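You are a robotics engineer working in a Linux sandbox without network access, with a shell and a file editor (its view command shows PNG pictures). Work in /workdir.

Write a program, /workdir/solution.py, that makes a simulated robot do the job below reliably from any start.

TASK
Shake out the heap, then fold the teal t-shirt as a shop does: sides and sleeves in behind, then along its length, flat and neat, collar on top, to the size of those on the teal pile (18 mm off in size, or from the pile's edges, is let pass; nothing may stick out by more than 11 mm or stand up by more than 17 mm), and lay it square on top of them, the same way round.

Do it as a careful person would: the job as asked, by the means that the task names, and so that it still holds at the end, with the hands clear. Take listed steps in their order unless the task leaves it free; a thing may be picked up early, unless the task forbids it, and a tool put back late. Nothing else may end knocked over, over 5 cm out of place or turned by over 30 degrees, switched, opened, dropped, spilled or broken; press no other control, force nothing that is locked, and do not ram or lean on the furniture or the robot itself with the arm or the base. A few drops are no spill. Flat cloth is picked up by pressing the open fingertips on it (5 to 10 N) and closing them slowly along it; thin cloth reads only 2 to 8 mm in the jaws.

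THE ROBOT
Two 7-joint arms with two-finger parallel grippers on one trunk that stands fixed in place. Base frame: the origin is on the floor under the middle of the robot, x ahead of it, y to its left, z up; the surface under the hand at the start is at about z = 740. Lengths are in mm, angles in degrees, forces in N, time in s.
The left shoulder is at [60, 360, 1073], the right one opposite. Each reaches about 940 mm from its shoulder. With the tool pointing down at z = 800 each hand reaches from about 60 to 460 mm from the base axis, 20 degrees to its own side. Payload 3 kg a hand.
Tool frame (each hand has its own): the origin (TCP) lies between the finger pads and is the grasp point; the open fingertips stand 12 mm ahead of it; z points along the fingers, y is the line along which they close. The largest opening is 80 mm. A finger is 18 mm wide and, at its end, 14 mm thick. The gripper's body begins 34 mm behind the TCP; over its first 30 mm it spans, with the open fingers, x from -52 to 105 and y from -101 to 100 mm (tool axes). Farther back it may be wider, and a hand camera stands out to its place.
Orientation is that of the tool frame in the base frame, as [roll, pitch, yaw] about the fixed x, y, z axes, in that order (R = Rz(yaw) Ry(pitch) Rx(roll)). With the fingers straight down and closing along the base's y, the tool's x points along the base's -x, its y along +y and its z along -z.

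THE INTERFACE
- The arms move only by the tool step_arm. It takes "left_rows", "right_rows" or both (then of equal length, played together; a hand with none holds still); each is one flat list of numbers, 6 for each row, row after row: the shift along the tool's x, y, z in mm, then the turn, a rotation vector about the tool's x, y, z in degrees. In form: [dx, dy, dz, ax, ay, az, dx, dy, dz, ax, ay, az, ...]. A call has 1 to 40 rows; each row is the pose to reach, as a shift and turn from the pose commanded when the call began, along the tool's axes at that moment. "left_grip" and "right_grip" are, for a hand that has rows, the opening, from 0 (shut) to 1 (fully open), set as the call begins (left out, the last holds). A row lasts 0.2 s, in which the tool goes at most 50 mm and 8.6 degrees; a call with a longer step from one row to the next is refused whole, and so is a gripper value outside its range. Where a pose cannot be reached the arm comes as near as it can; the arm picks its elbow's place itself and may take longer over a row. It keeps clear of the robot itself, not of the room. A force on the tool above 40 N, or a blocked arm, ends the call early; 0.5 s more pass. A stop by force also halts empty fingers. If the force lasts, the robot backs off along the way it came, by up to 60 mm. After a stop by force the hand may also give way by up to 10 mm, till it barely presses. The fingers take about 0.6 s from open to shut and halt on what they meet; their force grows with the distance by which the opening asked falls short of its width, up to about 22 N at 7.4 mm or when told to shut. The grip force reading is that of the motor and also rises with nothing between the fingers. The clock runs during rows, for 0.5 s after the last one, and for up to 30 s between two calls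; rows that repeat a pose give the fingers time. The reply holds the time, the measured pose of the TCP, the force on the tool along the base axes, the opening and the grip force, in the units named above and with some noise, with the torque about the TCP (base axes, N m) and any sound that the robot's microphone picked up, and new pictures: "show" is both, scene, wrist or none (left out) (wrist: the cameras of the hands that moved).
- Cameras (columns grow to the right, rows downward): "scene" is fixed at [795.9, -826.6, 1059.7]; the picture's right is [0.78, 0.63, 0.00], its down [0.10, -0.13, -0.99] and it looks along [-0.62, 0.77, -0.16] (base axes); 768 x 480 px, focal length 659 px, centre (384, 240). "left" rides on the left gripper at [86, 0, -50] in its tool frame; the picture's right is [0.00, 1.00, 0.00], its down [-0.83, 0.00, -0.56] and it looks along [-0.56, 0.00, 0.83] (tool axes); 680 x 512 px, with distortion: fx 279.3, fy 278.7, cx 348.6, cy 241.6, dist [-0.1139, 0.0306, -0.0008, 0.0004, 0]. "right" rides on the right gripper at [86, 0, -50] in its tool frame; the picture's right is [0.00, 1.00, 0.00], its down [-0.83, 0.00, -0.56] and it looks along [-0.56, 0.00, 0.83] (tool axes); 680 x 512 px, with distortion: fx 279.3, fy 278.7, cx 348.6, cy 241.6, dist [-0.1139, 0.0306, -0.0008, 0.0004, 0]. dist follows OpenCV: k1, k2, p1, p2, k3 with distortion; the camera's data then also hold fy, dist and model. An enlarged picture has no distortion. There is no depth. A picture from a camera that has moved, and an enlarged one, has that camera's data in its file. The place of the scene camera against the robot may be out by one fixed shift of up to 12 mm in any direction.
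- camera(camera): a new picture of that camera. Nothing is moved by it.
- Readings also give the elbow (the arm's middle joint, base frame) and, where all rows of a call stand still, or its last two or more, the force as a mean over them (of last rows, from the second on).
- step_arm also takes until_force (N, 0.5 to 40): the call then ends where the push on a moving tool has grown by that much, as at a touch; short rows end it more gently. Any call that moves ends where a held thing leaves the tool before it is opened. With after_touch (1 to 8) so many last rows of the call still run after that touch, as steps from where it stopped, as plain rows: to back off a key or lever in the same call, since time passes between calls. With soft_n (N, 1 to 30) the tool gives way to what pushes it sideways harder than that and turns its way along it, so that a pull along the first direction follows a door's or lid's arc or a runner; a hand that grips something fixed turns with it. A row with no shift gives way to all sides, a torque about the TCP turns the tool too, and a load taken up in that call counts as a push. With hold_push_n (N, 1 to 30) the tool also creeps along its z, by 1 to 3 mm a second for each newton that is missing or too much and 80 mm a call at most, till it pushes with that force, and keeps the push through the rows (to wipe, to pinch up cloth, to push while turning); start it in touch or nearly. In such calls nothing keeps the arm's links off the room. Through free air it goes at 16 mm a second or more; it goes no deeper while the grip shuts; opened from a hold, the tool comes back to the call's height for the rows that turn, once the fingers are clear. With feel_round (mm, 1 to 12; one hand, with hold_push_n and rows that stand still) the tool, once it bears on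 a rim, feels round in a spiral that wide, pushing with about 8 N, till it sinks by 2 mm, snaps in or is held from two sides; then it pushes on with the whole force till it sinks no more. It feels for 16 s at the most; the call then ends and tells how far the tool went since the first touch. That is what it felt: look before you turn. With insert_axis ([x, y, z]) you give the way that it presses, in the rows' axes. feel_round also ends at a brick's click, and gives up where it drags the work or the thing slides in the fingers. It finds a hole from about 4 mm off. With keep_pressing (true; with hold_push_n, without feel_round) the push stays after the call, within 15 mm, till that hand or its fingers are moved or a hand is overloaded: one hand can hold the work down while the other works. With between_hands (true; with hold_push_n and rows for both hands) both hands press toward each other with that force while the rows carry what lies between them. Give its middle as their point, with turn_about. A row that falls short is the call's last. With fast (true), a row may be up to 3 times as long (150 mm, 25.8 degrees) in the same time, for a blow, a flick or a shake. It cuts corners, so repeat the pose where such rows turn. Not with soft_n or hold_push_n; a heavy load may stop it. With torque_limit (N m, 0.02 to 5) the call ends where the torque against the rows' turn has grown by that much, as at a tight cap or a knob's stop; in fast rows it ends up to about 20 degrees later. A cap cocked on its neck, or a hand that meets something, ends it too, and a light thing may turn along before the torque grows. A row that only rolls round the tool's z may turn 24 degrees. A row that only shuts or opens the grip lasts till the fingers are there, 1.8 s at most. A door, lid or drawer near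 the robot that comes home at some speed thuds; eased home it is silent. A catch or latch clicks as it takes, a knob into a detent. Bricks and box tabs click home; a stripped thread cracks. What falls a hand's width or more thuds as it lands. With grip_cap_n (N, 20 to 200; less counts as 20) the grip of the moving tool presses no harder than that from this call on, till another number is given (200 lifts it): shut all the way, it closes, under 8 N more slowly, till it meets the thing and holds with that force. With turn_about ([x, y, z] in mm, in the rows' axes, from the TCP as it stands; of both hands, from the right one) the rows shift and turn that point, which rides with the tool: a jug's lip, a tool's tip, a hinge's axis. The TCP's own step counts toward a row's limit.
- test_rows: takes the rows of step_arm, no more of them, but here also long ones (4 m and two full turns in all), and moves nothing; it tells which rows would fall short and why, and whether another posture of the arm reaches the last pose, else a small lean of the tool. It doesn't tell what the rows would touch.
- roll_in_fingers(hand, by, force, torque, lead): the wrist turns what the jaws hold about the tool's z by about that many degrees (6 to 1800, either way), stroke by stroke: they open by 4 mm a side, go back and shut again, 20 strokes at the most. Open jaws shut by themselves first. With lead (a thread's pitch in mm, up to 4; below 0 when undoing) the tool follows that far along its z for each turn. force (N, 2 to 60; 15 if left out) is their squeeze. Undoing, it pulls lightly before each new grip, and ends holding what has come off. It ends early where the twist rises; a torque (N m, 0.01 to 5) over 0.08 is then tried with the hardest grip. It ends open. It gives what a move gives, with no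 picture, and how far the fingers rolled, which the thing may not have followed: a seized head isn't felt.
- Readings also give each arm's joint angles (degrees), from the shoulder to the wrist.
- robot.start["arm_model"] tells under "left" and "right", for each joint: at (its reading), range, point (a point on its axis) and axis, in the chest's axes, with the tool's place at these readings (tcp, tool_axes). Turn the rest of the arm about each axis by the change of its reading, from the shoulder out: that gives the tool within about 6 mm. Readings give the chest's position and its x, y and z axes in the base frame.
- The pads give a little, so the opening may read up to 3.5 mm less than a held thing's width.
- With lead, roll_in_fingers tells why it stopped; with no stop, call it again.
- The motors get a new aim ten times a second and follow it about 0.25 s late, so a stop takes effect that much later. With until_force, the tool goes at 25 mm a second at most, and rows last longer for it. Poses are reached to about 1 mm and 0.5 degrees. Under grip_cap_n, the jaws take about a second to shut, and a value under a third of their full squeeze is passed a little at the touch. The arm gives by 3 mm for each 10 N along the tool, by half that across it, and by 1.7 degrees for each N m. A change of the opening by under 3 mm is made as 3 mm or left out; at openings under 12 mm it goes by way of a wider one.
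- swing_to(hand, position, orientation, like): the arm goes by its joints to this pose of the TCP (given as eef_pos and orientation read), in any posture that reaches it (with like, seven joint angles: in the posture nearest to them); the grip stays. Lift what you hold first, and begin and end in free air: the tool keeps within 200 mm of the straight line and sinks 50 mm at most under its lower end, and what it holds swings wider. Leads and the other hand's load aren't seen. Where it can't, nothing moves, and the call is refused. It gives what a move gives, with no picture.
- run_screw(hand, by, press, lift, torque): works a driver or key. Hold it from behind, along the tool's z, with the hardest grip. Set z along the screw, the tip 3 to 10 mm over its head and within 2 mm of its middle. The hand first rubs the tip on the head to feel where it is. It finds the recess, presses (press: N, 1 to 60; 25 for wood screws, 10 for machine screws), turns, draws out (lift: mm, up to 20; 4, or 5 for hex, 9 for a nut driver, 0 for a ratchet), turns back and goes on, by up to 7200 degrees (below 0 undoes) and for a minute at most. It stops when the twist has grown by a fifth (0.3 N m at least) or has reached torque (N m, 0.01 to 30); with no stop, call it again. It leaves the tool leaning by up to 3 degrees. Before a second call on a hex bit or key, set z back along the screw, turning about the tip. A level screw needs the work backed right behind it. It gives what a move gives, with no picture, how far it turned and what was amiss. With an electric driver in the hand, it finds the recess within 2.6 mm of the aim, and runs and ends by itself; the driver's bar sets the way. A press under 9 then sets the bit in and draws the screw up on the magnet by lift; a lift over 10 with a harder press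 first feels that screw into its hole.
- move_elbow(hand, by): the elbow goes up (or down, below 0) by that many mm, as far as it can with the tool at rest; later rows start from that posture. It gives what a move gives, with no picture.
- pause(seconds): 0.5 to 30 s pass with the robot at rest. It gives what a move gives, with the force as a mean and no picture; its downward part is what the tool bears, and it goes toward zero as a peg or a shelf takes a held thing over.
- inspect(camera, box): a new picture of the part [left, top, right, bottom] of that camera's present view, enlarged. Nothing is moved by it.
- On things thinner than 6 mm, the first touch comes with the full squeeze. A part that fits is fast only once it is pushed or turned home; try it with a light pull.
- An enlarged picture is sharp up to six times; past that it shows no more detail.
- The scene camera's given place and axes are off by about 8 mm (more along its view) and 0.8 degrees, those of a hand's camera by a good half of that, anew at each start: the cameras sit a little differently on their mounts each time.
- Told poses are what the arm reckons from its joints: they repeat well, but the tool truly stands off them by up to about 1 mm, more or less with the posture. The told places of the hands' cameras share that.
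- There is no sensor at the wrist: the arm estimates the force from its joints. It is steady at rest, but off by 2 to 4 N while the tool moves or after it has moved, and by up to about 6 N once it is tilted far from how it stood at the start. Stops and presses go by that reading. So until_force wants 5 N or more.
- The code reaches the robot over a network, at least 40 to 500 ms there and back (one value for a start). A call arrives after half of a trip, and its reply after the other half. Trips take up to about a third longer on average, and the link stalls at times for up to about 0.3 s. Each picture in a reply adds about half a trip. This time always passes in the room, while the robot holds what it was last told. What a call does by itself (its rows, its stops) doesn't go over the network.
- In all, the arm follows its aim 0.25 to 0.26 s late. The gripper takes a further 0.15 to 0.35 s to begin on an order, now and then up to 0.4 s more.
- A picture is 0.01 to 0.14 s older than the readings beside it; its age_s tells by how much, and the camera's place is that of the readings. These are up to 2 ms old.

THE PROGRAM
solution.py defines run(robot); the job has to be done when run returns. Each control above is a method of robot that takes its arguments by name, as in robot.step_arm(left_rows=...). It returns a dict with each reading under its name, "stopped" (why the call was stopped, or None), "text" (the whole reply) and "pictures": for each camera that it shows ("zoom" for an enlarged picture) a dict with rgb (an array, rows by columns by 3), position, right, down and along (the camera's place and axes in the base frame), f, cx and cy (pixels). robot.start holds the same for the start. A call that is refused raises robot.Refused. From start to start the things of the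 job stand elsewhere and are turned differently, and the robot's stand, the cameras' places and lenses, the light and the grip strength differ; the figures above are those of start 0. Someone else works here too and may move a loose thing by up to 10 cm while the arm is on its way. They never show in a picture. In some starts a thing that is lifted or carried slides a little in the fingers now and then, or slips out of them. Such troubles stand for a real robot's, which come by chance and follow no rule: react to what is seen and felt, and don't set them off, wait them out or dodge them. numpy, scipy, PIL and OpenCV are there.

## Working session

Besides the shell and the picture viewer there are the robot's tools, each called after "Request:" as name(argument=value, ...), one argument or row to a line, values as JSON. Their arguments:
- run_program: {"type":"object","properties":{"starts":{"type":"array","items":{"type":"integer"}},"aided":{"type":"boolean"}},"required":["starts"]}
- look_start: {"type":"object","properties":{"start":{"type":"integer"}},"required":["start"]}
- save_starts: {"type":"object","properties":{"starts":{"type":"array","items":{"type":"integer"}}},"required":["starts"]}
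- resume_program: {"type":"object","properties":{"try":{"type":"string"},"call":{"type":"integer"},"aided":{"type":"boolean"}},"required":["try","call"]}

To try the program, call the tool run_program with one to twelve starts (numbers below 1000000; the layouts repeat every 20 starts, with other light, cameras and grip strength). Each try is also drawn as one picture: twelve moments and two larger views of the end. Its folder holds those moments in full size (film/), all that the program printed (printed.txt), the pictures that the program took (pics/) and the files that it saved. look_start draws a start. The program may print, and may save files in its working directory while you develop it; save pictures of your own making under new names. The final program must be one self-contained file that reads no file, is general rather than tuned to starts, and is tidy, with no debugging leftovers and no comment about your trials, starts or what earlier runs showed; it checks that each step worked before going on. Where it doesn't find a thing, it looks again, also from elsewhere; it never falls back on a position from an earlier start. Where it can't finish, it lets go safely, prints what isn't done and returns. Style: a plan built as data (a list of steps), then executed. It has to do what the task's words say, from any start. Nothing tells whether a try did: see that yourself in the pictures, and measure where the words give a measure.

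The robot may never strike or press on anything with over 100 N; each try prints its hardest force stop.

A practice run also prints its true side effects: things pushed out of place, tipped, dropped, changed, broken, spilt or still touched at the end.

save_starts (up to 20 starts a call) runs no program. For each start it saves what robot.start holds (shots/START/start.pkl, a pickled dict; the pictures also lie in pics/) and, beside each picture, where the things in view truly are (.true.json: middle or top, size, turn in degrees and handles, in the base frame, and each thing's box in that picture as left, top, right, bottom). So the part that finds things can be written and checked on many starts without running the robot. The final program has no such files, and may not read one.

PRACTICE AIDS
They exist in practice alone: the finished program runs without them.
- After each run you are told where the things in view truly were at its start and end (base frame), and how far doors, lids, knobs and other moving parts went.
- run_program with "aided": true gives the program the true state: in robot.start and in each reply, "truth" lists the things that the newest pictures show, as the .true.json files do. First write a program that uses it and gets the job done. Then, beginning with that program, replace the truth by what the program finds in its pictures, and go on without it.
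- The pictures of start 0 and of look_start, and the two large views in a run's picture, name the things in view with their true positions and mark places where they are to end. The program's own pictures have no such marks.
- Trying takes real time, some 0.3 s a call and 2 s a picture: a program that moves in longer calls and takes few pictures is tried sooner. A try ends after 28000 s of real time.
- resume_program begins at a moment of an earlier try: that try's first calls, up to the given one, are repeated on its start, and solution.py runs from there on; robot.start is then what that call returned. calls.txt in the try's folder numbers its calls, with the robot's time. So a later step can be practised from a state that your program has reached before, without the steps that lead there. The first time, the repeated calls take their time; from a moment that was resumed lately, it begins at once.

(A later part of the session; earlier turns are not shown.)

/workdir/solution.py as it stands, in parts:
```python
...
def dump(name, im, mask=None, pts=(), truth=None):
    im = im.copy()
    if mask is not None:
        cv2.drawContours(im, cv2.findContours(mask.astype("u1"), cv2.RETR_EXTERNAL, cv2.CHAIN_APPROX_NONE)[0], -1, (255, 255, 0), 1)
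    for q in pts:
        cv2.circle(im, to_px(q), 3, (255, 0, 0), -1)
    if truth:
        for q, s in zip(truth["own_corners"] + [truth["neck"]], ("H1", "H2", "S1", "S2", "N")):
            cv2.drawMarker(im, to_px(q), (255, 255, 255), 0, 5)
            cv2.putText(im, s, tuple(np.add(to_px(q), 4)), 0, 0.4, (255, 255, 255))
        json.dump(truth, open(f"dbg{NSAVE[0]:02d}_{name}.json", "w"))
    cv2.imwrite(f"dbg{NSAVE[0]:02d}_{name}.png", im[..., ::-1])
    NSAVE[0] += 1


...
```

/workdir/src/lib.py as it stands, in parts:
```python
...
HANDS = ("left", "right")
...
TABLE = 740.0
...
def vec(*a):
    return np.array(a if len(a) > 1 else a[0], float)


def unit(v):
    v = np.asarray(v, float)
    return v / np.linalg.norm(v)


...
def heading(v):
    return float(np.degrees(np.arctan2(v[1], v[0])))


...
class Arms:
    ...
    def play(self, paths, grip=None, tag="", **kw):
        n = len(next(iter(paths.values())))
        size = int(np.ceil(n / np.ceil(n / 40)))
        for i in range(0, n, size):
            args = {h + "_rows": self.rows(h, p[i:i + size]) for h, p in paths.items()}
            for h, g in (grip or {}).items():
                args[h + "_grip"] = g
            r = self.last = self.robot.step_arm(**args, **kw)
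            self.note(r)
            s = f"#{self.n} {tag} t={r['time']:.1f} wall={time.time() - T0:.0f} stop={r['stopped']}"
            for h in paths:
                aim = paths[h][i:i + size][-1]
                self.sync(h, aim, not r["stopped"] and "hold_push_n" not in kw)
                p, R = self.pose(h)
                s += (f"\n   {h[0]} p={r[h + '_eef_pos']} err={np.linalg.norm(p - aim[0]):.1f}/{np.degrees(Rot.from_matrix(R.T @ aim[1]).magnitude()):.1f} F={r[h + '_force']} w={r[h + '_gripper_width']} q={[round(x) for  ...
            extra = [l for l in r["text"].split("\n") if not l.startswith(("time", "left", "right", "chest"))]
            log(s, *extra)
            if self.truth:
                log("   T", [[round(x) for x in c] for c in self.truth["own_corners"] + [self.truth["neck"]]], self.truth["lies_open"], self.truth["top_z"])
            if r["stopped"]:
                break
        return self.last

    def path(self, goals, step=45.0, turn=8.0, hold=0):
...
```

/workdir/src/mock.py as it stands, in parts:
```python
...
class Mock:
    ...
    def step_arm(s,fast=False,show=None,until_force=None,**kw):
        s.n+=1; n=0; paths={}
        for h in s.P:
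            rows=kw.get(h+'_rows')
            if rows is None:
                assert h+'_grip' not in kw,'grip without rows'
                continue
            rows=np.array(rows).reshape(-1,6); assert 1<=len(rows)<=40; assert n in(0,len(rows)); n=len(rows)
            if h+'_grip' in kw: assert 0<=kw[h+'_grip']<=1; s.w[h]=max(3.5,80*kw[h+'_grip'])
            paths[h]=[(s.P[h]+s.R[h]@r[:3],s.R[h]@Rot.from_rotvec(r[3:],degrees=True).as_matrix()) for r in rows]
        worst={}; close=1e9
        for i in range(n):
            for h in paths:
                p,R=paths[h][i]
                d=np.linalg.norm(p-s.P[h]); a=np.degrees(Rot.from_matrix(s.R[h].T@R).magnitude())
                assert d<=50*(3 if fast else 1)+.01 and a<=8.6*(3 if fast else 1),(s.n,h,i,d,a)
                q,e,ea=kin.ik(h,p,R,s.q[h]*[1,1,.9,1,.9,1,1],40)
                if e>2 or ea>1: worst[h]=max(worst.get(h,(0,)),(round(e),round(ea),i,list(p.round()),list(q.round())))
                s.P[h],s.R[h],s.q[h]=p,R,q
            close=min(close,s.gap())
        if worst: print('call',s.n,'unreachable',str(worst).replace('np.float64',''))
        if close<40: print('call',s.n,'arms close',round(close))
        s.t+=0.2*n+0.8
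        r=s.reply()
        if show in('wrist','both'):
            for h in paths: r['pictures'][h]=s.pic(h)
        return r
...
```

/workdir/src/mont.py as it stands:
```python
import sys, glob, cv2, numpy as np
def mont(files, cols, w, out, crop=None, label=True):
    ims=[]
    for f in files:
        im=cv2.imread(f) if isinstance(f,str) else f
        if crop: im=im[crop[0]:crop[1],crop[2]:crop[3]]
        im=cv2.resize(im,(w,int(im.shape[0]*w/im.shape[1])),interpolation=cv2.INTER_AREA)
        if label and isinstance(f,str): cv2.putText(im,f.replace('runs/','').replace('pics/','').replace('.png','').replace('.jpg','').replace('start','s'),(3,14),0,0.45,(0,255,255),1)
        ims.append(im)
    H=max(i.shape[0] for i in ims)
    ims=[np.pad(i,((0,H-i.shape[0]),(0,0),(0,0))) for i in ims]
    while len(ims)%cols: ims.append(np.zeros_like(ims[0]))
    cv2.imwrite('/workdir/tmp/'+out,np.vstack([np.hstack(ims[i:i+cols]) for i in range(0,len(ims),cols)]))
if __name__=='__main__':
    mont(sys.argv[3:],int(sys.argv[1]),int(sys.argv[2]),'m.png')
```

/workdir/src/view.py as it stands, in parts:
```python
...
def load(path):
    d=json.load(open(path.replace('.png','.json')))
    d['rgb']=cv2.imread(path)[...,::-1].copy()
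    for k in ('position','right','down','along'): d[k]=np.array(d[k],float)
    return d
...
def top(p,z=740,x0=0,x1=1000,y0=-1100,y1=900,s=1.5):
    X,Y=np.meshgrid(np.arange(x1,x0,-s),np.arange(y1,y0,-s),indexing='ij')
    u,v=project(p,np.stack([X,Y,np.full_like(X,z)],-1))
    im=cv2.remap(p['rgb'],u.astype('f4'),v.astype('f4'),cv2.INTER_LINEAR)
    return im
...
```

View /workdir/tmp/m.png

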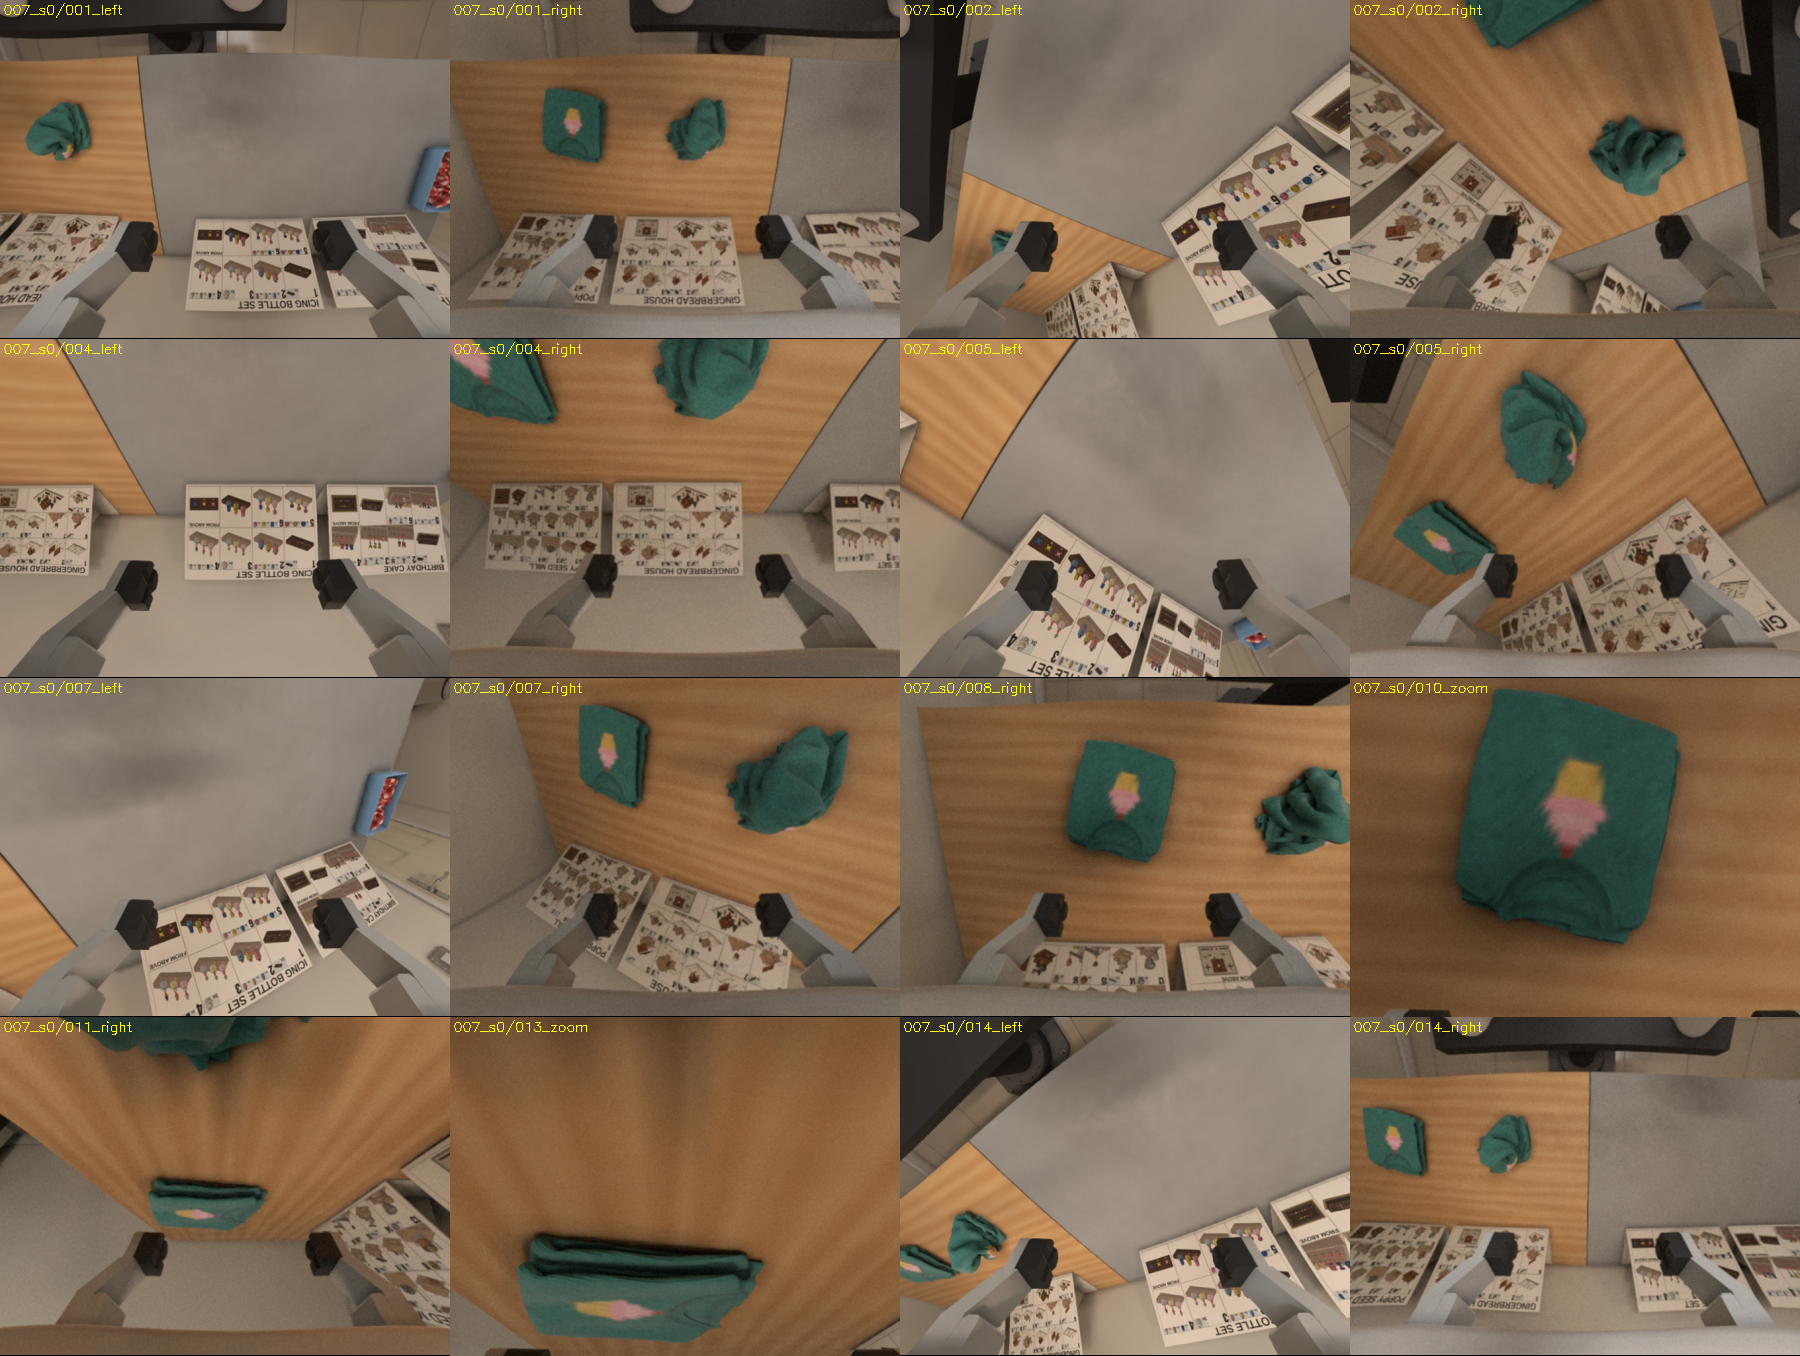

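```bash
cd /workdir; cat > src/cal.py <<'EOF'


# ---------------------------------------------------------------- calibration
from itertools import combinations
from scipy.optimize import least_squares


def axes(pic):
    return np.column_stack([pic["right"], pic["down"], pic["along"]])


def remount(pic, error):
    """The picture with its camera shifted (mm) and turned (degrees) in the camera's own axes."""
    R = axes(pic)
    turned = R @ Rot.from_rotvec(error[3:], degrees=True).as_matrix()
    return dict(pic, position=pic["position"] + R @ error[:3], right=turned[:, 0], down=turned[:, 1], along=turned[:, 2])


def sight_lines(pic, pixels):
    K = np.array([[pic["f"], 0, pic["cx"]], [0, pic.get("fy", pic["f"]), pic["cy"]], [0, 0, 1]])
    flat = cv2.undistortPointsIter(np.float64(pixels).reshape(-1, 1, 2), K, vec(pic.get("dist", np.zeros(5))), None, None,
                                   (cv2.TERM_CRITERIA_COUNT, 20, 0))
    rays = np.column_stack([flat.reshape(-1, 2), np.ones(len(flat))])
    return rays / np.linalg.norm(rays, axis=1, keepdims=True)


def mount_errors(shots):
    """How each hand camera sits on its mount, from sight lines that must meet. shots: list of (hand, picture)."""
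    sift = cv2.SIFT_create(1200, contrastThreshold=0.02, enable_precise_upscale=True)
    found = []
    for _, pic in shots:
        keys, desc = sift.detectAndCompute(cv2.cvtColor(pic["rgb"], cv2.COLOR_RGB2GRAY), None)
        found.append((sight_lines(pic, [k.pt for k in keys]), desc))

    def misses(cams, i, j, a, b):
        a, b = a @ axes(cams[i]).T, b @ axes(cams[j]).T
        base, n = cams[j]["position"] - cams[i]["position"], np.cross(a, b)
        sine = np.linalg.norm(n, axis=1) + 1e-9
        da, db = (np.sum(np.cross(base, r) * n, 1) / sine ** 2 for r in (b, a))
        usable = (sine > 0.1) & (np.minimum(da, db) > 200) & (np.maximum(da, db) < 1500)
        return np.degrees(n @ base / sine / np.hypot(da, db)), usable

    def cameras(x):
        return [remount(pic, x.reshape(2, 6)[HANDS.index(h)]) for h, pic in shots]

    pairs = []
    for i, j in combinations(range(len(shots)), 2):
        good = [m for m, n in cv2.BFMatcher().knnMatch(found[i][1], found[j][1], k=2) if m.distance < 0.75 * n.distance]
        if len(good) >= 8:
            pairs.append((i, j, found[i][0][[m.queryIdx for m in good]], found[j][0][[m.trainIdx for m in good]]))
    x, prior = np.zeros(12), np.tile([4, 4, 4, 0.4, 0.4, 0.4], 2)
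    for gate in (2.0, 0.5, 0.3):
        cams, kept = cameras(x), []
        for i, j, a, b in pairs:
            miss, usable = misses(cams, i, j, a, b)
            ok = usable & (np.abs(miss) < gate)
            if ok.sum() >= 5:
                kept.append((i, j, a[ok], b[ok]))

        def cost(x):
            cams = cameras(x)
            return np.concatenate([x / prior] + [misses(cams, *k)[0] / 0.08 for k in kept])

        x = least_squares(cost, x, loss="soft_l1", x_scale=prior).x
    log("calibration", sum(len(k[2]) for k in kept), np.round(np.std(cost(x)[12:]) * 0.08, 3), x.round(2).tolist())
    return dict(zip(HANDS, x.reshape(2, 6)))
EOF
cat > tmp/t_cal.py <<'EOF'
import sys,glob,time; sys.path.insert(0,'src')
exec(open('src/lib.py').read()+open('src/vis.py').read()+open('src/cal.py').read())
import view
log=print
def seam(p):
    k=dict(x0=200,x1=820,y0=-40,y1=90,s=0.5)
    im=view.top(p,740,**k).astype(float).mean(2)
    a=90-0.5*np.argmin(im[100:250].mean(0)); b=90-0.5*np.argmin(im[850:1000].mean(0))
    k=dict(x0=200,x1=300,y0=-150,y1=-50,s=0.5)
    g=view.top(p,740,**k).astype(float); g=(g[...,0]-g[...,2]).mean(1)
    e=300-0.5*np.argmin(np.gradient(ndi.gaussian_filter1d(g,3)))
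    return a,b,e
for d in sorted(glob.glob('runs/007*')):
    shots=[(h,view.load(f)) for h in HANDS for f in sorted(glob.glob(d+f'/pics/*{h}.png'))[0:6]]
    t=time.time(); E=mount_errors(shots); 
    for h in HANDS:
        p=view.load(d+f'/pics/001_{h}.png'); print('  ',h,seam(p),'->',seam(remount(p,E[h])),end='')
    p=view.load(sorted(glob.glob(d+'/pics/*right.png'))[-1]); print('  ',seam(remount(p,E['right'])),round(time.time()-t,1))
EOF
python3 tmp/t_cal.py | sed 's/np.float64//g'
```

```text
calibration 5413 0.093 [0.72, 2.28, 14.13, 0.55, -0.04, 0.07, -2.58, 1.02, -0.67, 0.02, -0.07, -0.21]
   left ((24.5), (26.0), (250.0)) -> ((32.0), (32.0), (252.5))   right ((27.0), (28.0), (249.0)) -> ((24.5), (24.0), (249.0))   ((24.5), (25.5), (249.0)) 2.5
calibration 5844 0.054 [3.2, 2.9, -4.47, 0.18, 0.17, -0.46, -4.99, 1.68, 4.36, -0.06, 0.25, -0.43]
   left ((22.5), (26.5), (248.5)) -> ((27.0), (27.0), (250.0))   right ((28.0), (31.5), (247.0)) -> ((25.5), (25.5), (249.5))   ((27.0), (27.0), (249.5)) 2.5
calibration 5548 0.059 [1.34, 2.39, 6.57, -0.21, -0.13, -0.72, 3.0, 2.66, 1.58, 0.0, -0.12, 0.18]
   left ((23.5), (27.5), (237.5)) -> ((26.0), (26.0), (250.0))   right ((25.5), (23.5), (245.0)) -> ((26.0), (25.5), (249.0))   ((26.5), (26.0), (249.5)) 2.5
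calibration 5282 0.059 [3.82, -8.99, 7.42, 0.03, 0.34, 0.06, 0.77, 0.44, -2.35, -0.31, 0.39, -0.28]
   left ((13.0), (14.0), (253.5)) -> ((26.5), (27.0), (250.0))   right ((15.5), (19.0), (247.5)) -> ((24.5), (25.0), (248.5))   ((25.5), (26.0), (249.0)) 2.6
calibration 5857 0.057 [-0.61, -2.18, 6.19, -0.25, -0.06, -0.35, 1.86, -1.18, -0.7, -0.19, 0.01, -0.32]
   left ((25.0), (26.0), (244.0)) -> ((26.5), (26.0), (250.0))   right ((22.0), (23.0), (250.0)) -> ((25.0), (23.5), (249.5))   ((25.0), (26.0), (250.0)) 2.3
calibration 6624 0.058 [0.08, -1.68, -9.31, -0.39, -0.04, 0.11, 1.42, 0.96, 4.95, 0.27, -0.21, -0.12]
   left ((34.0), (32.5), (254.0)) -> ((28.0), (28.5), (251.5))   right ((32.5), (32.0), (249.5)) -> ((27.5), (27.5), (250.0))   ((28.0), (29.5), (248.5)) 2.6
```

```bash
cd /workdir; cat >> tmp/t_cal.py <<'EOF'
d='runs/007_start0'
shots=[(h,view.load(f)) for h in HANDS for f in sorted(glob.glob(d+f'/pics/*{h}.png'))[0:6]]
for k in range(6):
    print(k,end=' '); mount_errors(shots[:k]+shots[k+1:])
for d in sorted(glob.glob('runs/007*')):
    for h in HANDS:
        p=view.load(d+f'/pics/001_{h}.png'); print(d[-2:],h,p['f'],p['fy'],p['cx'],p['cy'],p['dist'],p['age_s'])
EOF
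python3 tmp/t_cal.py | tail -18; grep -A2 "^#[1-5]" runs/007_start0/log.txt | cut -c1-120
```

```text
0 calibration 4672 0.091 [2.28, 7.06, 12.76, 0.72, -0.14, 0.35, -2.58, 1.29, -0.24, 0.05, -0.07, -0.09]
1 calibration 4608 0.07 [-3.76, 5.27, 11.54, 0.89, 0.34, -0.08, -2.81, 1.82, -0.91, 0.02, -0.05, -0.22]
2 calibration 4957 0.082 [1.15, -1.87, 18.17, -0.07, -0.24, 0.14, -2.47, 1.77, -0.77, 0.02, -0.1, -0.17]
3 calibration 4175 0.081 [5.74, 0.99, 11.74, 0.47, -0.47, 0.27, -3.18, 1.76, -1.54, 0.02, -0.03, -0.21]
4 calibration 4860 0.091 [0.88, 0.43, 13.93, 0.48, -0.04, -0.01, -2.49, 0.58, -0.52, 0.01, -0.08, -0.23]
5 calibration 4794 0.085 [1.9, -0.96, 13.6, 0.29, 0.01, -0.05, -3.13, 1.33, -1.39, 0.01, -0.01, -0.28]
t0 left 279.3 278.7 348.6 241.6 [-0.1139, 0.0306, -0.0008, 0.0004, 0] 0.12
t0 right 279.3 278.7 348.6 241.6 [-0.1139, 0.0306, -0.0008, 0.0004, 0] 0.12
13 left 279.3 278.7 348.6 241.6 [-0.1139, 0.0306, -0.0008, 0.0004, 0] 0.038
13 right 279.3 278.7 348.6 241.6 [-0.1139, 0.0306, -0.0008, 0.0004, 0] 0.042
16 left 279.3 278.7 348.6 241.6 [-0.1139, 0.0306, -0.0008, 0.0004, 0] 0.04
16 right 279.3 278.7 348.6 241.6 [-0.1139, 0.0306, -0.0008, 0.0004, 0] 0.043
17 left 279.3 278.7 348.6 241.6 [-0.1139, 0.0306, -0.0008, 0.0004, 0] 0.032
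17 right 279.3 278.7 348.6 241.6 [-0.1139, 0.0306, -0.0008, 0.0004, 0] 0.038
t3 left 279.3 278.7 348.6 241.6 [-0.1139, 0.0306, -0.0008, 0.0004, 0] 0.051
t3 right 279.3 278.7 348.6 241.6 [-0.1139, 0.0306, -0.0008, 0.0004, 0] 0.024
t8 left 279.3 278.7 348.6 241.6 [-0.1139, 0.0306, -0.0008, 0.0004, 0] 0.036
t8 right 279.3 278.7 348.6 241.6 [-0.1139, 0.0306, -0.0008, 0.0004, 0] 0.034
#1  t=3.2 wall=5 stop=None
   l p=[469.7, 330.0, 1300.2] err=0.4/0.3 F=[0.5, 0.0, -0.3] w=80.0 q=[14, -12, -9, 96, 0, 113, 6]
   r p=[469.8, -330.0, 1300.2] err=0.3/0.1 F=[-0.7, 0.6, 0.1] w=80.0 q=[-21, -13, 21, 96, 4, 114, 0]
--
#2  t=6.5 wall=8 stop=None
   l p=[520.3, 479.7, 1079.6] err=0.6/0.2 F=[0.6, -1.2, 1.3] w=80.0 q=[13, -14, -26, 131, -7, 62, -64]
   r p=[520.0, -479.9, 1079.2] err=0.8/0.4 F=[0.1, 4.3, 0.0] w=80.0 q=[-22, -13, 7, 131, 2, 62, -71]
--
#3  t=9.7 wall=10 stop=None
   l p=[480.2, 330.1, 1119.9] err=0.2/0.2 F=[0.9, -0.7, 0.4] w=80.0 q=[8, -35, -4, 151, -6, 44, 8]
   r p=[479.8, -329.5, 1119.8] err=0.6/0.1 F=[0.7, 2.2, -0.1] w=80.0 q=[-20, -38, 24, 150, 19, 46, -10]
--
#4  t=12.9 wall=13 stop=None
   l p=[559.7, 220.0, 1080.2] err=0.4/0.1 F=[1.7, -0.6, 0.3] w=80.0 q=[7, -4, 7, 121, 5, 65, 57]
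   r p=[560.1, -221.0, 1081.2] err=1.6/0.2 F=[-1.9, 1.5, -1.2] w=80.0 q=[-33, -6, 46, 121, 9, 66, 54]
--
#5  t=16.1 wall=16 stop=None
   l p=[500.0, 330.2, 1100.0] err=0.2/0.1 F=[1.6, -0.4, -1.6] w=80.0 q=[7, -14, 6, 130, -22, 76, 19]
   r p=[500.1, -329.8, 1099.5] err=0.5/0.2 F=[-0.6, 2.7, 0.8] w=80.0 q=[-32, -19, 42, 130, -12, 73, 10]
```

```bash
cd /workdir; cat > tmp/t_cal2.py <<'EOF'
import sys,glob,time; sys.path.insert(0,'src')
exec(open('src/lib.py').read()+open('src/vis.py').read()+open('src/cal.py').read())
import view
sift = cv2.SIFT_create(1200, contrastThreshold=0.02, enable_precise_upscale=True)
for d in sorted(glob.glob('runs/007*')):
  for h in HANDS:
    pics=[view.load(f) for f in sorted(glob.glob(d+f'/pics/*{h}.png'))[0:6]]
    F=[]
    for p in pics:
        k,de=sift.detectAndCompute(cv2.cvtColor(p["rgb"], cv2.COLOR_RGB2GRAY), None); F.append((np.array([q.pt for q in k]),de))
    def cams(x):
        out=[]
        for p in pics:
            q=remount(p,x[:6]); q['f']=p['f']*(1+x[6]/100); q['fy']=p['fy']*(1+x[6]/100); q['cx']=p['cx']+x[7]; q['cy']=p['cy']+x[8]; q['dist']=np.array(p['dist'])+[x[9]/100,0,0,0,0]; out.append(q)
        return out
    def miss(c,i,j,a,b):
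        a,b=sight_lines(c[i],a)@axes(c[i]).T,sight_lines(c[j],b)@axes(c[j]).T
        base, n = c[j]["position"] - c[i]["position"], np.cross(a, b)
        sine = np.linalg.norm(n, axis=1) + 1e-9
        da, db = (np.sum(np.cross(base, r) * n, 1) / sine ** 2 for r in (b, a))
        return np.degrees(n @ base / sine / np.hypot(da, db)), (sine > 0.1) & (np.minimum(da, db) > 200) & (np.maximum(da, db) < 1500)
    pairs=[]
    for i,j in combinations(range(6),2):
        g=[m for m, n in cv2.BFMatcher().knnMatch(F[i][1], F[j][1], k=2) if m.distance < 0.75 * n.distance]
        if len(g)>=8: pairs.append((i,j,F[i][0][[m.queryIdx for m in g]],F[j][0][[m.trainIdx for m in g]]))
    res=[]
    for prior in (np.array([4,4,8,.4,.4,.4,1e-3,1e-3,1e-3,1e-3]),np.array([4,4,8,.4,.4,.4,2,4,4,2])):
        x=np.zeros(10)
        for gate in (2,.6,.3):
            c=cams(x); kept=[]
            for i,j,a,b in pairs:
                m,u=miss(c,i,j,a,b); ok=u&(abs(m)<gate)
                if ok.sum()>=5: kept.append((i,j,a[ok],b[ok]))
            def cost(x):
                c=cams(x); return np.concatenate([x/prior]+[miss(c,*k)[0]/.08 for k in kept])
            x=least_squares(cost,x,loss='soft_l1',x_scale=prior).x
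        res.append(round(np.std(cost(x)[10:])*.08,3))
    print(d[-2:],h,res,x.round(2).tolist())
EOF
python3 tmp/t_cal2.py | sed 's/np.float64//g'
```

```text
t0 left [(0.106), (0.097)] [8.08, -6.41, 8.34, 1.18, -0.24, 0.55, -0.57, 2.52, -6.34, 0.42]
t0 right [(0.061), (0.061)] [-3.77, 2.19, -0.24, 0.16, -0.2, -0.15, -0.17, -1.2, -0.73, -0.13]
13 left [(0.062), (0.061)] [2.39, 1.9, -4.59, 0.4, 0.17, -0.48, -0.13, -0.36, -1.47, 0.02]
13 right [(0.049), (0.049)] [-5.76, 1.64, 4.85, 0.02, 0.19, -0.38, -0.19, -0.77, -0.29, 0.07]
16 left [(0.061), (0.06)] [0.15, 2.68, 7.07, -0.17, -0.17, -0.75, -0.05, -0.8, -0.2, -0.07]
16 right [(0.057), (0.055)] [3.76, 0.73, 0.79, 0.25, -0.03, 0.21, -0.04, 0.78, -1.86, 0.13]
17 left [(0.058), (0.058)] [1.96, -7.77, 7.95, 0.11, 0.36, 0.01, 0.02, -0.9, -0.31, -0.16]
17 right [(0.057), (0.057)] [-0.07, -0.86, -3.94, -0.24, 0.41, -0.28, 0.27, -0.23, -0.82, 0.04]
t3 left [(0.055), (0.054)] [-0.91, -4.09, 5.35, -0.19, -0.08, -0.32, 0.18, -0.4, -0.81, -0.01]
t3 right [(0.057), (0.056)] [0.19, -0.22, -0.65, -0.13, -0.08, -0.27, -0.17, -1.28, -0.17, 0.06]
t8 left [(0.058), (0.059)] [-1.45, -2.03, -10.31, -0.19, -0.18, 0.11, 0.14, -1.23, -0.72, 0.06]
t8 right [(0.053), (0.052)] [1.76, 1.69, 2.11, 0.01, -0.11, -0.09, 0.42, 0.77, 1.38, 0.36]
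```

```bash
cd /workdir; python3 - <<'EOF'
import sys,glob; sys.path.insert(0,'src')
from view import *
for d,h in (('runs/007_start0','left'),('runs/007_start0','right'),('runs/007_start3','left')):
    out=[]
    for f in sorted(glob.glob(d+f'/pics/*{h}.png')):
        p=load(f); g=p['rgb'].astype(float).max(2)
        from scipy import ndimage as ndi
        m=ndi.binary_opening(g<62,iterations=3); m[:300]=0; m[440:]=0; m[:,:150]=0; m[:,560:]=0
        r=[]
        for sl in (slice(150,300),slice(400,560)):
            ys,xs=np.nonzero(m[:,sl]); r.append((int(xs.max()+sl.start if sl.start==150 else xs.min()+sl.start),int(ys.min())) if len(xs) else None)
        out.append((r,p['age_s']))
    print(d,h,out)
EOF
python3 src/mont.py 3 600 runs/007_start0/pics/00[0-7]_left.png
```

```text
runs/007_start0 left [([(238, 335), (472, 333)], 0.104), ([(299, 336), (436, 334)], 0.12), ([(237, 336), (473, 334)], 0.113), ([(237, 336), (473, 334)], 0.122), ([(237, 336), (400, 334)], 0.102), ([(237, 336), (425, 307)], 0.095), ([(237, 336), (472, 334)], 0.112)]
runs/007_start0 right [([(252, 326), (462, 327)], 0.104), ([(252, 326), (462, 326)], 0.12), ([(252, 326), (462, 326)], 0.113), ([(252, 326), (462, 326)], 0.123), ([(252, 300), (462, 326)], 0.102), ([(295, 326), (462, 326)], 0.095), ([(252, 326), (462, 327)], 0.094), ([(252, 326), (461, 326)], 0.102), ([(252, 327), (432, 327)], 0.112)]
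runs/007_start3 left [([(240, 344), (447, 346)], 0.049), ([(299, 344), (426, 343)], 0.051), ([(239, 344), (408, 306)], 0.052), ([(239, 344), (433, 300)], 0.054), ([(295, 300), (400, 346)], 0.033), ([(299, 344), (400, 300)], 0.044), ([(239, 344), (400, 300)], 0.033)]
```

View /workdir/tmp/m.png

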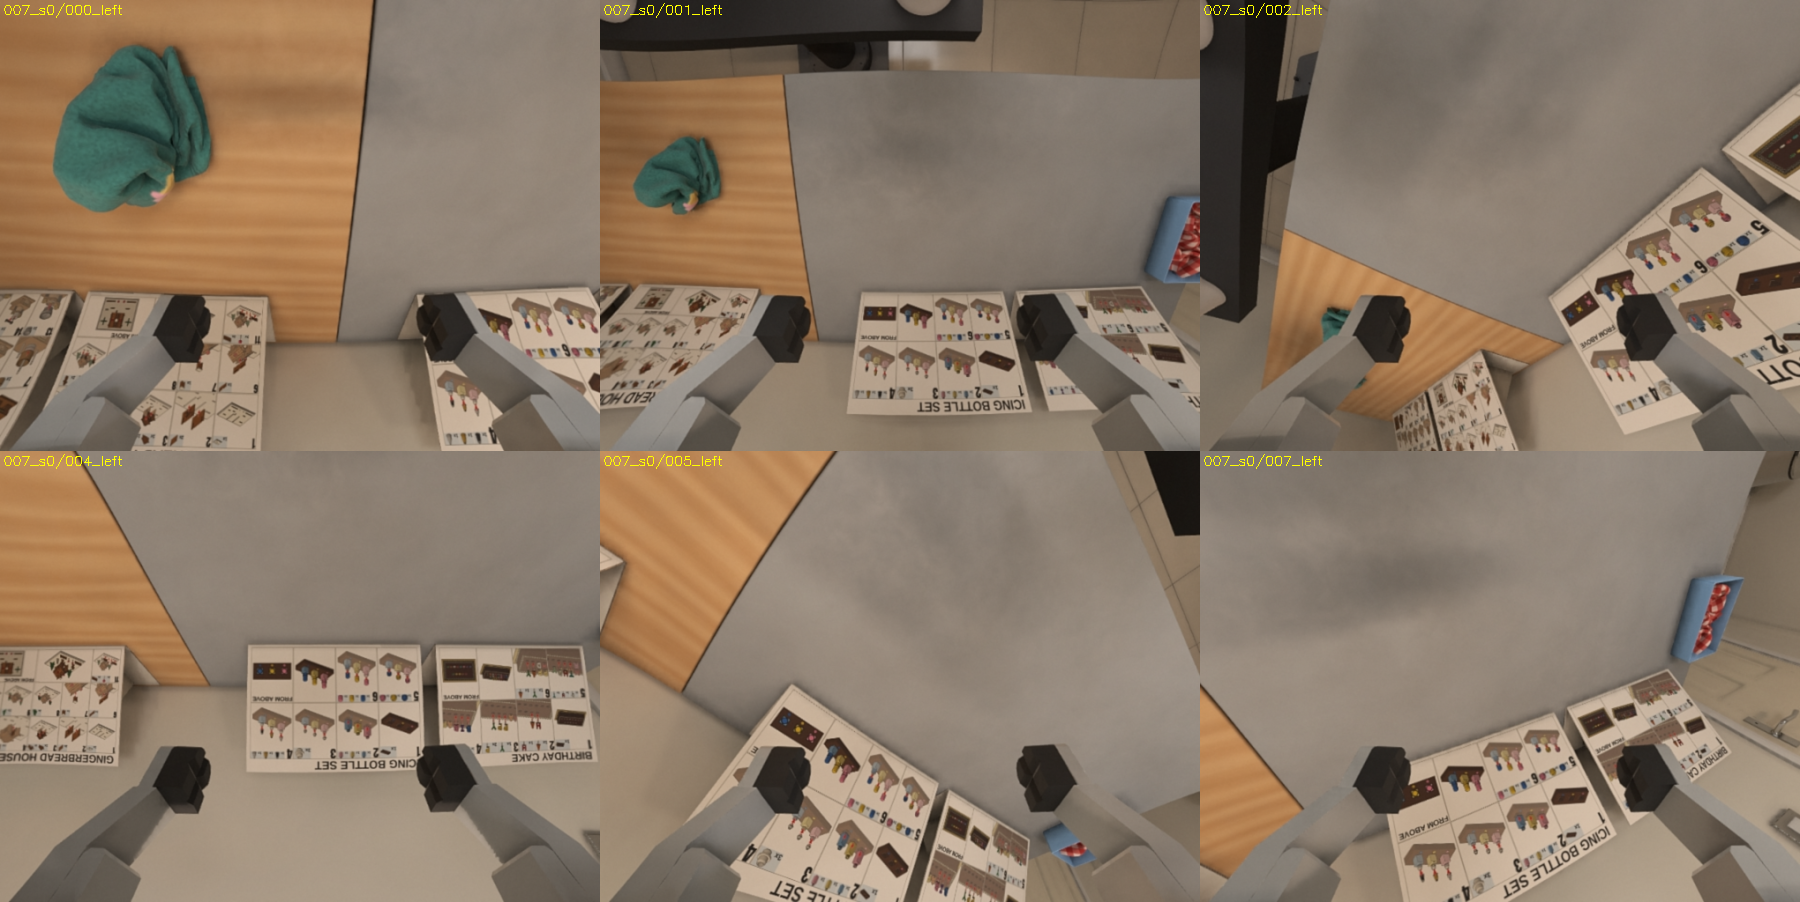

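```bash
cd /workdir; python3 - <<'EOF'
s=open('src/cal.py').read()
s=s.replace('''        return [remount(pic, x.reshape(2, 6)[HANDS.index(h)]) for h, pic in shots]
''','''        errors = x.reshape(-1, 6)
        return [remount(pic, errors[HANDS.index(h)] + own) for (h, pic), own in zip(shots, errors[2:])]
''')
s=s.replace('''    x, prior = np.zeros(12), np.tile([4, 4, 4, 0.4, 0.4, 0.4], 2)
''','''    prior = np.r_[np.tile([3, 3, 7, 0.3, 0.3, 0.3], 2), np.tile([SP, SP, SP, SR, SR, SR], len(shots))]
    x = np.zeros(len(prior))
''')
s=s.replace("kept.append((i, j, a[ok], b[ok]))","kept.append((i, j, a[ok][::1 + ok.sum() // 60], b[ok][::1 + ok.sum() // 60]))")
s=s.replace("cost(x)[12:]","cost(x)[len(x):]").replace("x.round(2).tolist()","x[:12].round(2).tolist(), x[12:].reshape(-1, 6).std(0).round(2)").replace("return dict(zip(HANDS, x.reshape(2, 6)))","return dict(zip(HANDS, x.reshape(-1, 6)))")
s=s.replace("x_scale=prior).x","x_scale=prior, ftol=1e-4).x")
s=s.replace("def axes","SP, SR = 0.6, 0.08\n\n\ndef axes")
open('src/cal.py','w').write(s)
EOF
head -n -8 tmp/t_cal.py > tmp/t.py; mv tmp/t.py tmp/t_cal.py; tail -3 tmp/t_cal.py | cut -c1-80; python3 tmp/t_cal.py | sed 's/np.float64//g'
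```

```text
    t=time.time(); E=mount_errors(shots); 
    for h in HANDS:
        p=view.load(d+f'/pics/001_{h}.png'); print('  ',h,seam(p),'->',seam(remo
calibration 2115 0.056 [-1.14, 2.84, 11.05, 0.57, -0.0, 0.06, -1.68, 1.3, -0.75, -0.05, -0.08, -0.12] [0.18 0.21 0.52 0.05 0.08 0.05]
   left ((24.5), (26.0), (250.0)) -> ((29.5), (29.5), (251.0))   right ((27.0), (28.0), (249.0)) -> ((25.0), (25.5), (250.0))calibration 2163 0.055 [3.46, 3.12, -4.6, 0.14, 0.13, -0.41, -3.65, 2.34, 4.39, -0.03, 0.15, -0.35] [0.19 0.2  0.19 0.02 0.04 0.02]
   left ((22.5), (26.5), (248.5)) -> ((26.5), (27.0), (250.0))   right ((28.0), (31.5), (247.0)) -> ((25.0), (26.0), (250.5))calibration 2149 0.056 [1.66, 3.11, 5.8, -0.19, -0.13, -0.65, 1.2, 3.18, 1.58, 0.03, 0.01, 0.2] [0.16 0.15 0.34 0.02 0.02 0.03]
   left ((23.5), (27.5), (237.5)) -> ((26.0), (26.5), (249.5))   right ((25.5), (23.5), (245.0)) -> ((26.0), (26.0), (249.0))calibration 2231 0.058 [3.96, -7.61, 6.87, 0.06, 0.33, 0.16, 0.94, 0.87, -2.43, -0.25, 0.39, -0.17] [0.18 0.4  0.22 0.04 0.03 0.02]
   left ((13.0), (14.0), (253.5)) -> ((26.0), (27.0), (250.0))   right ((15.5), (19.0), (247.5)) -> ((25.0), (26.0), (248.5))calibration 2230 0.054 [-0.31, -2.64, 5.58, -0.31, -0.04, -0.32, 3.72, -0.92, -0.94, -0.19, -0.08, -0.28] [0.19 0.2  0.19 0.02 0.03 0.03]
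   left ((25.0), (26.0), (244.0)) -> ((26.5), (26.5), (250.0))   right ((22.0), (23.0), (250.0)) -> ((25.5), (24.5), (250.0))calibration 2230 0.051 [0.32, -0.53, -9.82, -0.32, -0.09, 0.14, -0.01, 0.9, 5.93, 0.18, -0.16, -0.16] [0.12 0.21 0.2  0.03 0.03 0.03]
   left ((34.0), (32.5), (254.0)) -> ((27.5), (28.0), (251.0))   right ((32.5), (32.0), (249.5)) -> ((26.5), (26.0), (251.0))
```

```bash
cd /workdir; python3 - <<'EOF'
import pickle
L=[]
for i in range(20):
    d=pickle.load(open(f'shots/{i}/start.pkl','rb')); L.append([round(x) for x in d['right_eef_pos']])
open('src/variant.py','w').write(f'''

LAYOUTS = np.array({L})


def layout(robot):
    d = np.linalg.norm(LAYOUTS - vec(robot.start["right_eef_pos"]), axis=1)
    log("layout", d.argmin(), round(d.min()))
    return int(d.argmin())
''')
EOF
for s in 20 21 25 31; do python3 -c "
import json; print(json.load(open('runs/006_start$s/pics/000_right.json'))['position'], json.load(open('shots/$((s-20))/pics/000_right.json'))['position'])"; done
cat > src/vis.py <<'EOF'


# ---------------------------------------------------------------- vision
X0, X1, Y0, Y1, PX = 150.0, 950.0, -1100.0, 700.0, 2.0


def project(p, P):
    Q = P - p["position"]
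    z = Q @ p["along"]
    x, y = Q @ p["right"] / z, Q @ p["down"] / z
    inside = (z > 0) & (x * x + y * y < 3.5)
    if p.get("dist") is not None:
        k1, k2, p1, p2, k3 = p["dist"]
        r2 = x * x + y * y
        g = 1 + k1 * r2 + k2 * r2 ** 2 + k3 * r2 ** 3
        x, y = x * g + 2 * p1 * x * y + p2 * (r2 + 2 * x * x), y * g + p1 * (r2 + 2 * y * y) + 2 * p2 * x * y
    return np.where(inside, p["f"] * x + p["cx"], -1e4), p.get("fy", p["f"]) * y + p["cy"]


def plan_view(p, z=TABLE + 4):
    X, Y = np.meshgrid(np.arange(X1, X0, -PX), np.arange(Y1, Y0, -PX), indexing="ij")
    u, v = project(p, np.stack([X, Y, np.full_like(X, z)], -1))
    return cv2.remap(p["rgb"], u.astype("f4"), v.astype("f4"), cv2.INTER_LINEAR)


def to_xy(rc):
    return vec(X1, Y1) - PX * np.asarray(rc, float)


def to_px(xy):
    r, c = (vec(X1, Y1) - np.asarray(xy)[:2]) / PX
    return int(round(c)), int(round(r))


def left_of(u):
    return vec(-u[1], u[0])


def toward(deg):
    return vec(np.cos(np.radians(deg)), np.sin(np.radians(deg)))


class Patch:
    """A piece of teal cloth as it shows from above."""

    def __init__(self, mask, pink, holes, image):
        self.mask, self.image = mask, image
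        self.points = to_xy(np.argwhere(mask))
        rim = max(cv2.findContours(mask.astype("u1"), cv2.RETR_EXTERNAL, cv2.CHAIN_APPROX_NONE)[0], key=len)
        self.rim = to_xy(rim[:, 0, ::-1])
        self.middle = self.points.mean(0)
        self.area = len(self.points) * PX ** 2
        self.pink = to_xy(np.argwhere(mask & pink))
        self.print = to_xy(np.argwhere(mask & holes))
        self.shows_print = len(self.pink) * PX ** 2 > 250

    def outward(self, tip, reach=45):
        d = np.linalg.norm(self.points - tip, axis=1)
        return unit(tip - self.points[d < d.min() + reach].mean(0))

    def farthest(self, origin):
        return self.rim[np.argmax(np.linalg.norm(self.rim - origin[:2], axis=1))]

    def extreme(self, direction):
        return self.rim[np.argmax(self.rim @ direction)]

    def covers(self, xy):
        rc = ((vec(X1, Y1) - xy) / PX).reshape(-1, 2)
        return ndi.map_coordinates(self.mask.astype("f4"), rc.T, order=1).reshape(np.shape(xy)[:-1]) > 0.5

    def edge(self, start, direction, limit=400):
        """The last point of the cloth on a ray."""
        ray = start + np.arange(0, limit, 0.5)[:, None] * direction
        on = np.nonzero(self.covers(ray))[0]
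        return ray[on[-1]] if len(on) else start


def patches(pic, z=TABLE + 4):
    image = plan_view(pic, z)
    r, g, b = np.moveaxis(cv2.GaussianBlur(image.astype("f4"), (0, 0), 0.7), -1, 0)
    teal = ndi.binary_opening((g - r > 0.11 * (g + r) + 2) & (g > 0.85 * b))
    pink = ndi.binary_opening((r - g > 0.06 * (r + g)) & (b > 0.86 * g) & (r > 1.5 * np.median(r[teal]) + 30), iterations=2) if teal.any() else teal
    pink = ndi.binary_propagation(pink & ndi.binary_dilation(teal, iterations=4), mask=pink) & ndi.binary_dilation(teal, iterations=18)
    whole = ndi.binary_fill_holes(teal | (ndi.binary_dilation(pink, iterations=2) & ndi.binary_closing(teal | pink, iterations=3)))
    labels, n = ndi.label(whole)
    sizes = np.bincount(labels.ravel(), teal.ravel())[1:] * PX ** 2
    return [Patch(labels == 1 + k, pink, ~teal, image) for k in np.argsort(-sizes) if sizes[k] > 8000]


def box_of(patch, along):
    """Middle, direction, length and width of the rectangle round a folded shirt that lies about along this direction."""
    u = unit(along)
    for _ in range(3):
        v = left_of(u)
        s, t = patch.points @ u, patch.points @ v
        stations = np.linspace(s.min() + 25, s.max() - 45, 12)
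        sides = np.array([[t[np.abs(s - k) < 4].min(), t[np.abs(s - k) < 4].max()] for k in stations])
        slope = np.polyfit(stations, sides.mean(1), 1)[0]
        u = unit(u + slope * v)
    v = left_of(u)
    s, t = patch.points @ u, patch.points @ v
    lo, hi = np.percentile(s, [0.5, 99.8])
    a, b = np.percentile(t, [0.7, 99.3])
    return u * (lo + hi) / 2 + v * (a + b) / 2, u, hi - lo + 3, b - a + 3


def find_hem(patch):
    """The best square end of the outline: (fit, left corner, right corner), seen with the hem at the bottom."""
    best = (0.0, None, None)
    for deg in range(0, 360, 20):
        up = toward(deg)
        for _ in range(3):
            a, b = patch.extreme(left_of(up) - 1.3 * up), patch.extreme(-left_of(up) - 1.3 * up)
            if np.linalg.norm(a - b) < 200:
                break
            up = -left_of(unit(a - b))
        width = np.linalg.norm(a - b)
        if not 260 < width < 385:
            continue
        s, t = np.meshgrid(np.arange(-25, 200, 5.0), np.arange(-30, width + 31, 5.0))
        for shear in (-0.2, -0.1, 0.0, 0.1, 0.2):
            on = patch.covers(b + s[..., None] * up + (t + shear * s)[..., None] * left_of(up))
            inner, outer = (s > 8) & (t > 8) & (t < width - 8), (s < -12) | (t < -14) | (t > width + 14)
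            fit = on[inner].mean() ** 2 * (1 - on[outer].mean())
            if fit > best[0]:
                best = (fit, a, b)
    return best


NECKLINE = np.array([(0, -15), (20, -14), (40, -9), (55, 0), (64, -7), (80, -18), (110, -31), (140, -44)], float)


def find_neck(patch, hem_middle, up):
    """The neckline and shoulders at the far end from the hem: (misfit, middle between the collar's points, up)."""
    t = np.arange(-135, 136, 5.0)
    shape = np.interp(np.abs(t), *NECKLINE.T)
    lateral = np.arange(-220, 221, 5.0)
    top = np.array([(patch.edge(hem_middle + k * left_of(up), up, 600) - hem_middle) @ up for k in lateral])
    fits = []
    for shift in np.arange(-70, 71, 2.0):
        seen = np.interp(t + shift, lateral, top) - shape
        basis = np.column_stack([np.ones_like(t), t, (t / 135) ** 2])
        c = np.linalg.lstsq(basis, seen, rcond=None)[0]
        fits.append((np.std(seen - basis @ c) + 0.1 * abs(c[2]) + 3 * abs(c[1]), shift, c[0], c[1]))
    misfit, shift, length, slope = min(fits)
    return misfit, hem_middle + length * up + shift * left_of(up), unit(up - slope * left_of(up))


NSAVE = [0]


def dump(name, patch, pts=(), truth=None):
    im = patch.image.copy()
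    cv2.imwrite(f"raw{NSAVE[0]:02d}_{name}.png", im[..., ::-1])
    cv2.drawContours(im, cv2.findContours(patch.mask.astype("u1"), cv2.RETR_EXTERNAL, cv2.CHAIN_APPROX_NONE)[0], -1, (255, 255, 0), 1)
    for q in pts:
        cv2.circle(im, to_px(q), 3, (255, 0, 0), -1)
    if truth:
        for q, s in zip(truth["own_corners"] + [truth["neck"]], ("H1", "H2", "S1", "S2", "N")):
            cv2.drawMarker(im, to_px(q), (255, 255, 255), 0, 5)
            cv2.putText(im, s, tuple(np.add(to_px(q), 4)), 0, 0.4, (255, 255, 255))
        json.dump(truth, open(f"dbg{NSAVE[0]:02d}_{name}.json", "w"))
    cv2.imwrite(f"dbg{NSAVE[0]:02d}_{name}.png", im[..., ::-1])
    NSAVE[0] += 1
EOF
cat > tmp/t_vis.py <<'EOF'
import sys,glob,time; sys.path.insert(0,'src')
exec(open('src/lib.py').read()+open('src/vis.py').read())
import view
for d in sorted(glob.glob('runs/006*')):
    for f in sorted(glob.glob(d+'/pics/*right.png'))[-2:]:
        p=view.load(f)
        if p['position'][2]<1300: continue
        t=time.time()
        P=[q for q in patches(p) if q.middle[1]>-450][0]
        fit,a,b=find_hem(P)
        if a is None: print(f,'no hem'); continue
        up=-left_of(unit(a-b)); mis,neck,u=find_neck(P,(a+b)/2,up)
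        print(f[9:16],round(P.area),len(P.pink),'hem %.2f'%fit,a,b,'neck %.1f'%mis,neck.round(),round(heading(u)),'L',round(np.linalg.norm(neck-(a+b)/2)),round(time.time()-t,2))
for d in sorted(glob.glob('runs/007*')):
    p=view.load(d+'/pics/008_right.png')
    P=min(patches(p,775),key=lambda q:q.middle[1])
    c,u,L,W=box_of(P,P.pink.mean(0)-P.print.mean(0))
    T=[t for t in json.load(open(d+'/truth2.json')) if t['name'].startswith('folded')]
    print(c.round(),round(heading(u),1),round(L),round(W),[(t['centre'],t['yaw']+90) for t in T])
EOF
python3 tmp/t_vis.py
```

```text
[215.0, -417.6, 1157.5] [248.1, -511.5, 1110.7]
[300.0, -417.2, 1077.5] [249.7, -507.4, 1153.5]
[241.0, -483.1, 1141.5] [299.5, -550.2, 1079.3]
[349.9, -496.4, 1131.2] [215.9, -455.8, 1144.6]
start20 130032 95 hem 1.00 [ 612. -126.] [648. 212.] neck 8.6 [265.  50.] 177 L 365 0.11
start20 146420 511 hem 1.00 [296. 170.] [ 292. -170.] neck 2.7 [728.   3.] -5 L 434 0.1
start21 163820 0 hem 1.00 [ 806. -144.] [792. 182.] neck 1.0 [324.   1.] -180 L 475 0.08
start22 140748 572 hem 1.00 [278. 160.] [ 282. -170.] neck 8.6 [728. -18.] -2 L 448 0.09
start23 172164 0 hem 1.00 [ 816. -168.] [806. 162.] neck 1.1 [321. -26.] -178 L 491 0.08
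runs/006_start24/pics/014_right.png no hem
start25 131332 517 hem 0.93 [300. 156.] [ 290. -144.] neck 7.8 [735.  -9.] 2 L 440 0.09
start26 117836 474 hem 0.99 [ 582. -156.] [614. 154.] neck 8.5 [267.   1.] -178 L 331 0.09
start26 160816 0 hem 1.00 [ 802. -170.] [806. 152.] neck 2.5 [342.  -1.] -176 L 462 0.1
start27 169456 0 hem 0.82 [ 808. -158.] [800. 150.] neck 1.2 [315. -23.] -179 L 489 0.09
start28 106820 488 hem 0.98 [592. -74.] [584. 208.] neck 8.5 [258.  60.] 177 L 330 0.09
start28 154008 0 hem 0.95 [ 806. -134.] [814. 156.] neck 1.7 [330.  44.] 177 L 481 0.09
start29 123184 66 hem 1.00 [ 596. -136.] [650. 194.] neck 8.2 [263.  80.] 179 L 364 0.1
start29 145776 462 hem 1.00 [296. 178.] [ 296. -148.] neck 2.6 [730.  27.] -2 L 435 0.09
start31 141948 511 hem 1.00 [284. 188.] [ 282. -142.] neck 3.4 [719.   0.] -1 L 437 0.1
[ 475. -702.] -12.9 225 199 [([474.0, -704.0, 771.0], -12.0), ([484.0, -707.0, 750.0], -15.0)]
[ 449. -684.] -11.0 230 202 [([451.0, -687.0, 771.0], -10.0), ([460.0, -691.0, 750.0], -13.0)]
[ 546. -723.] 27.6 225 202 [([550.0, -722.0, 771.0], 28.0), ([556.0, -713.0, 750.0], 25.0)]
[ 555. -672.] 21.5 223 199 [([559.0, -667.0, 771.0], 23.0), ([567.0, -657.0, 750.0], 20.0)]
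[ 455. -733.] -26.3 226 202 [([455.0, -730.0, 771.0], -25.0), ([465.0, -725.0, 750.0], -28.0)]
[ 519. -687.] -21.4 228 202 [([520.0, -689.0, 771.0], -21.0), ([530.0, -686.0, 750.0], -23.0)]
```

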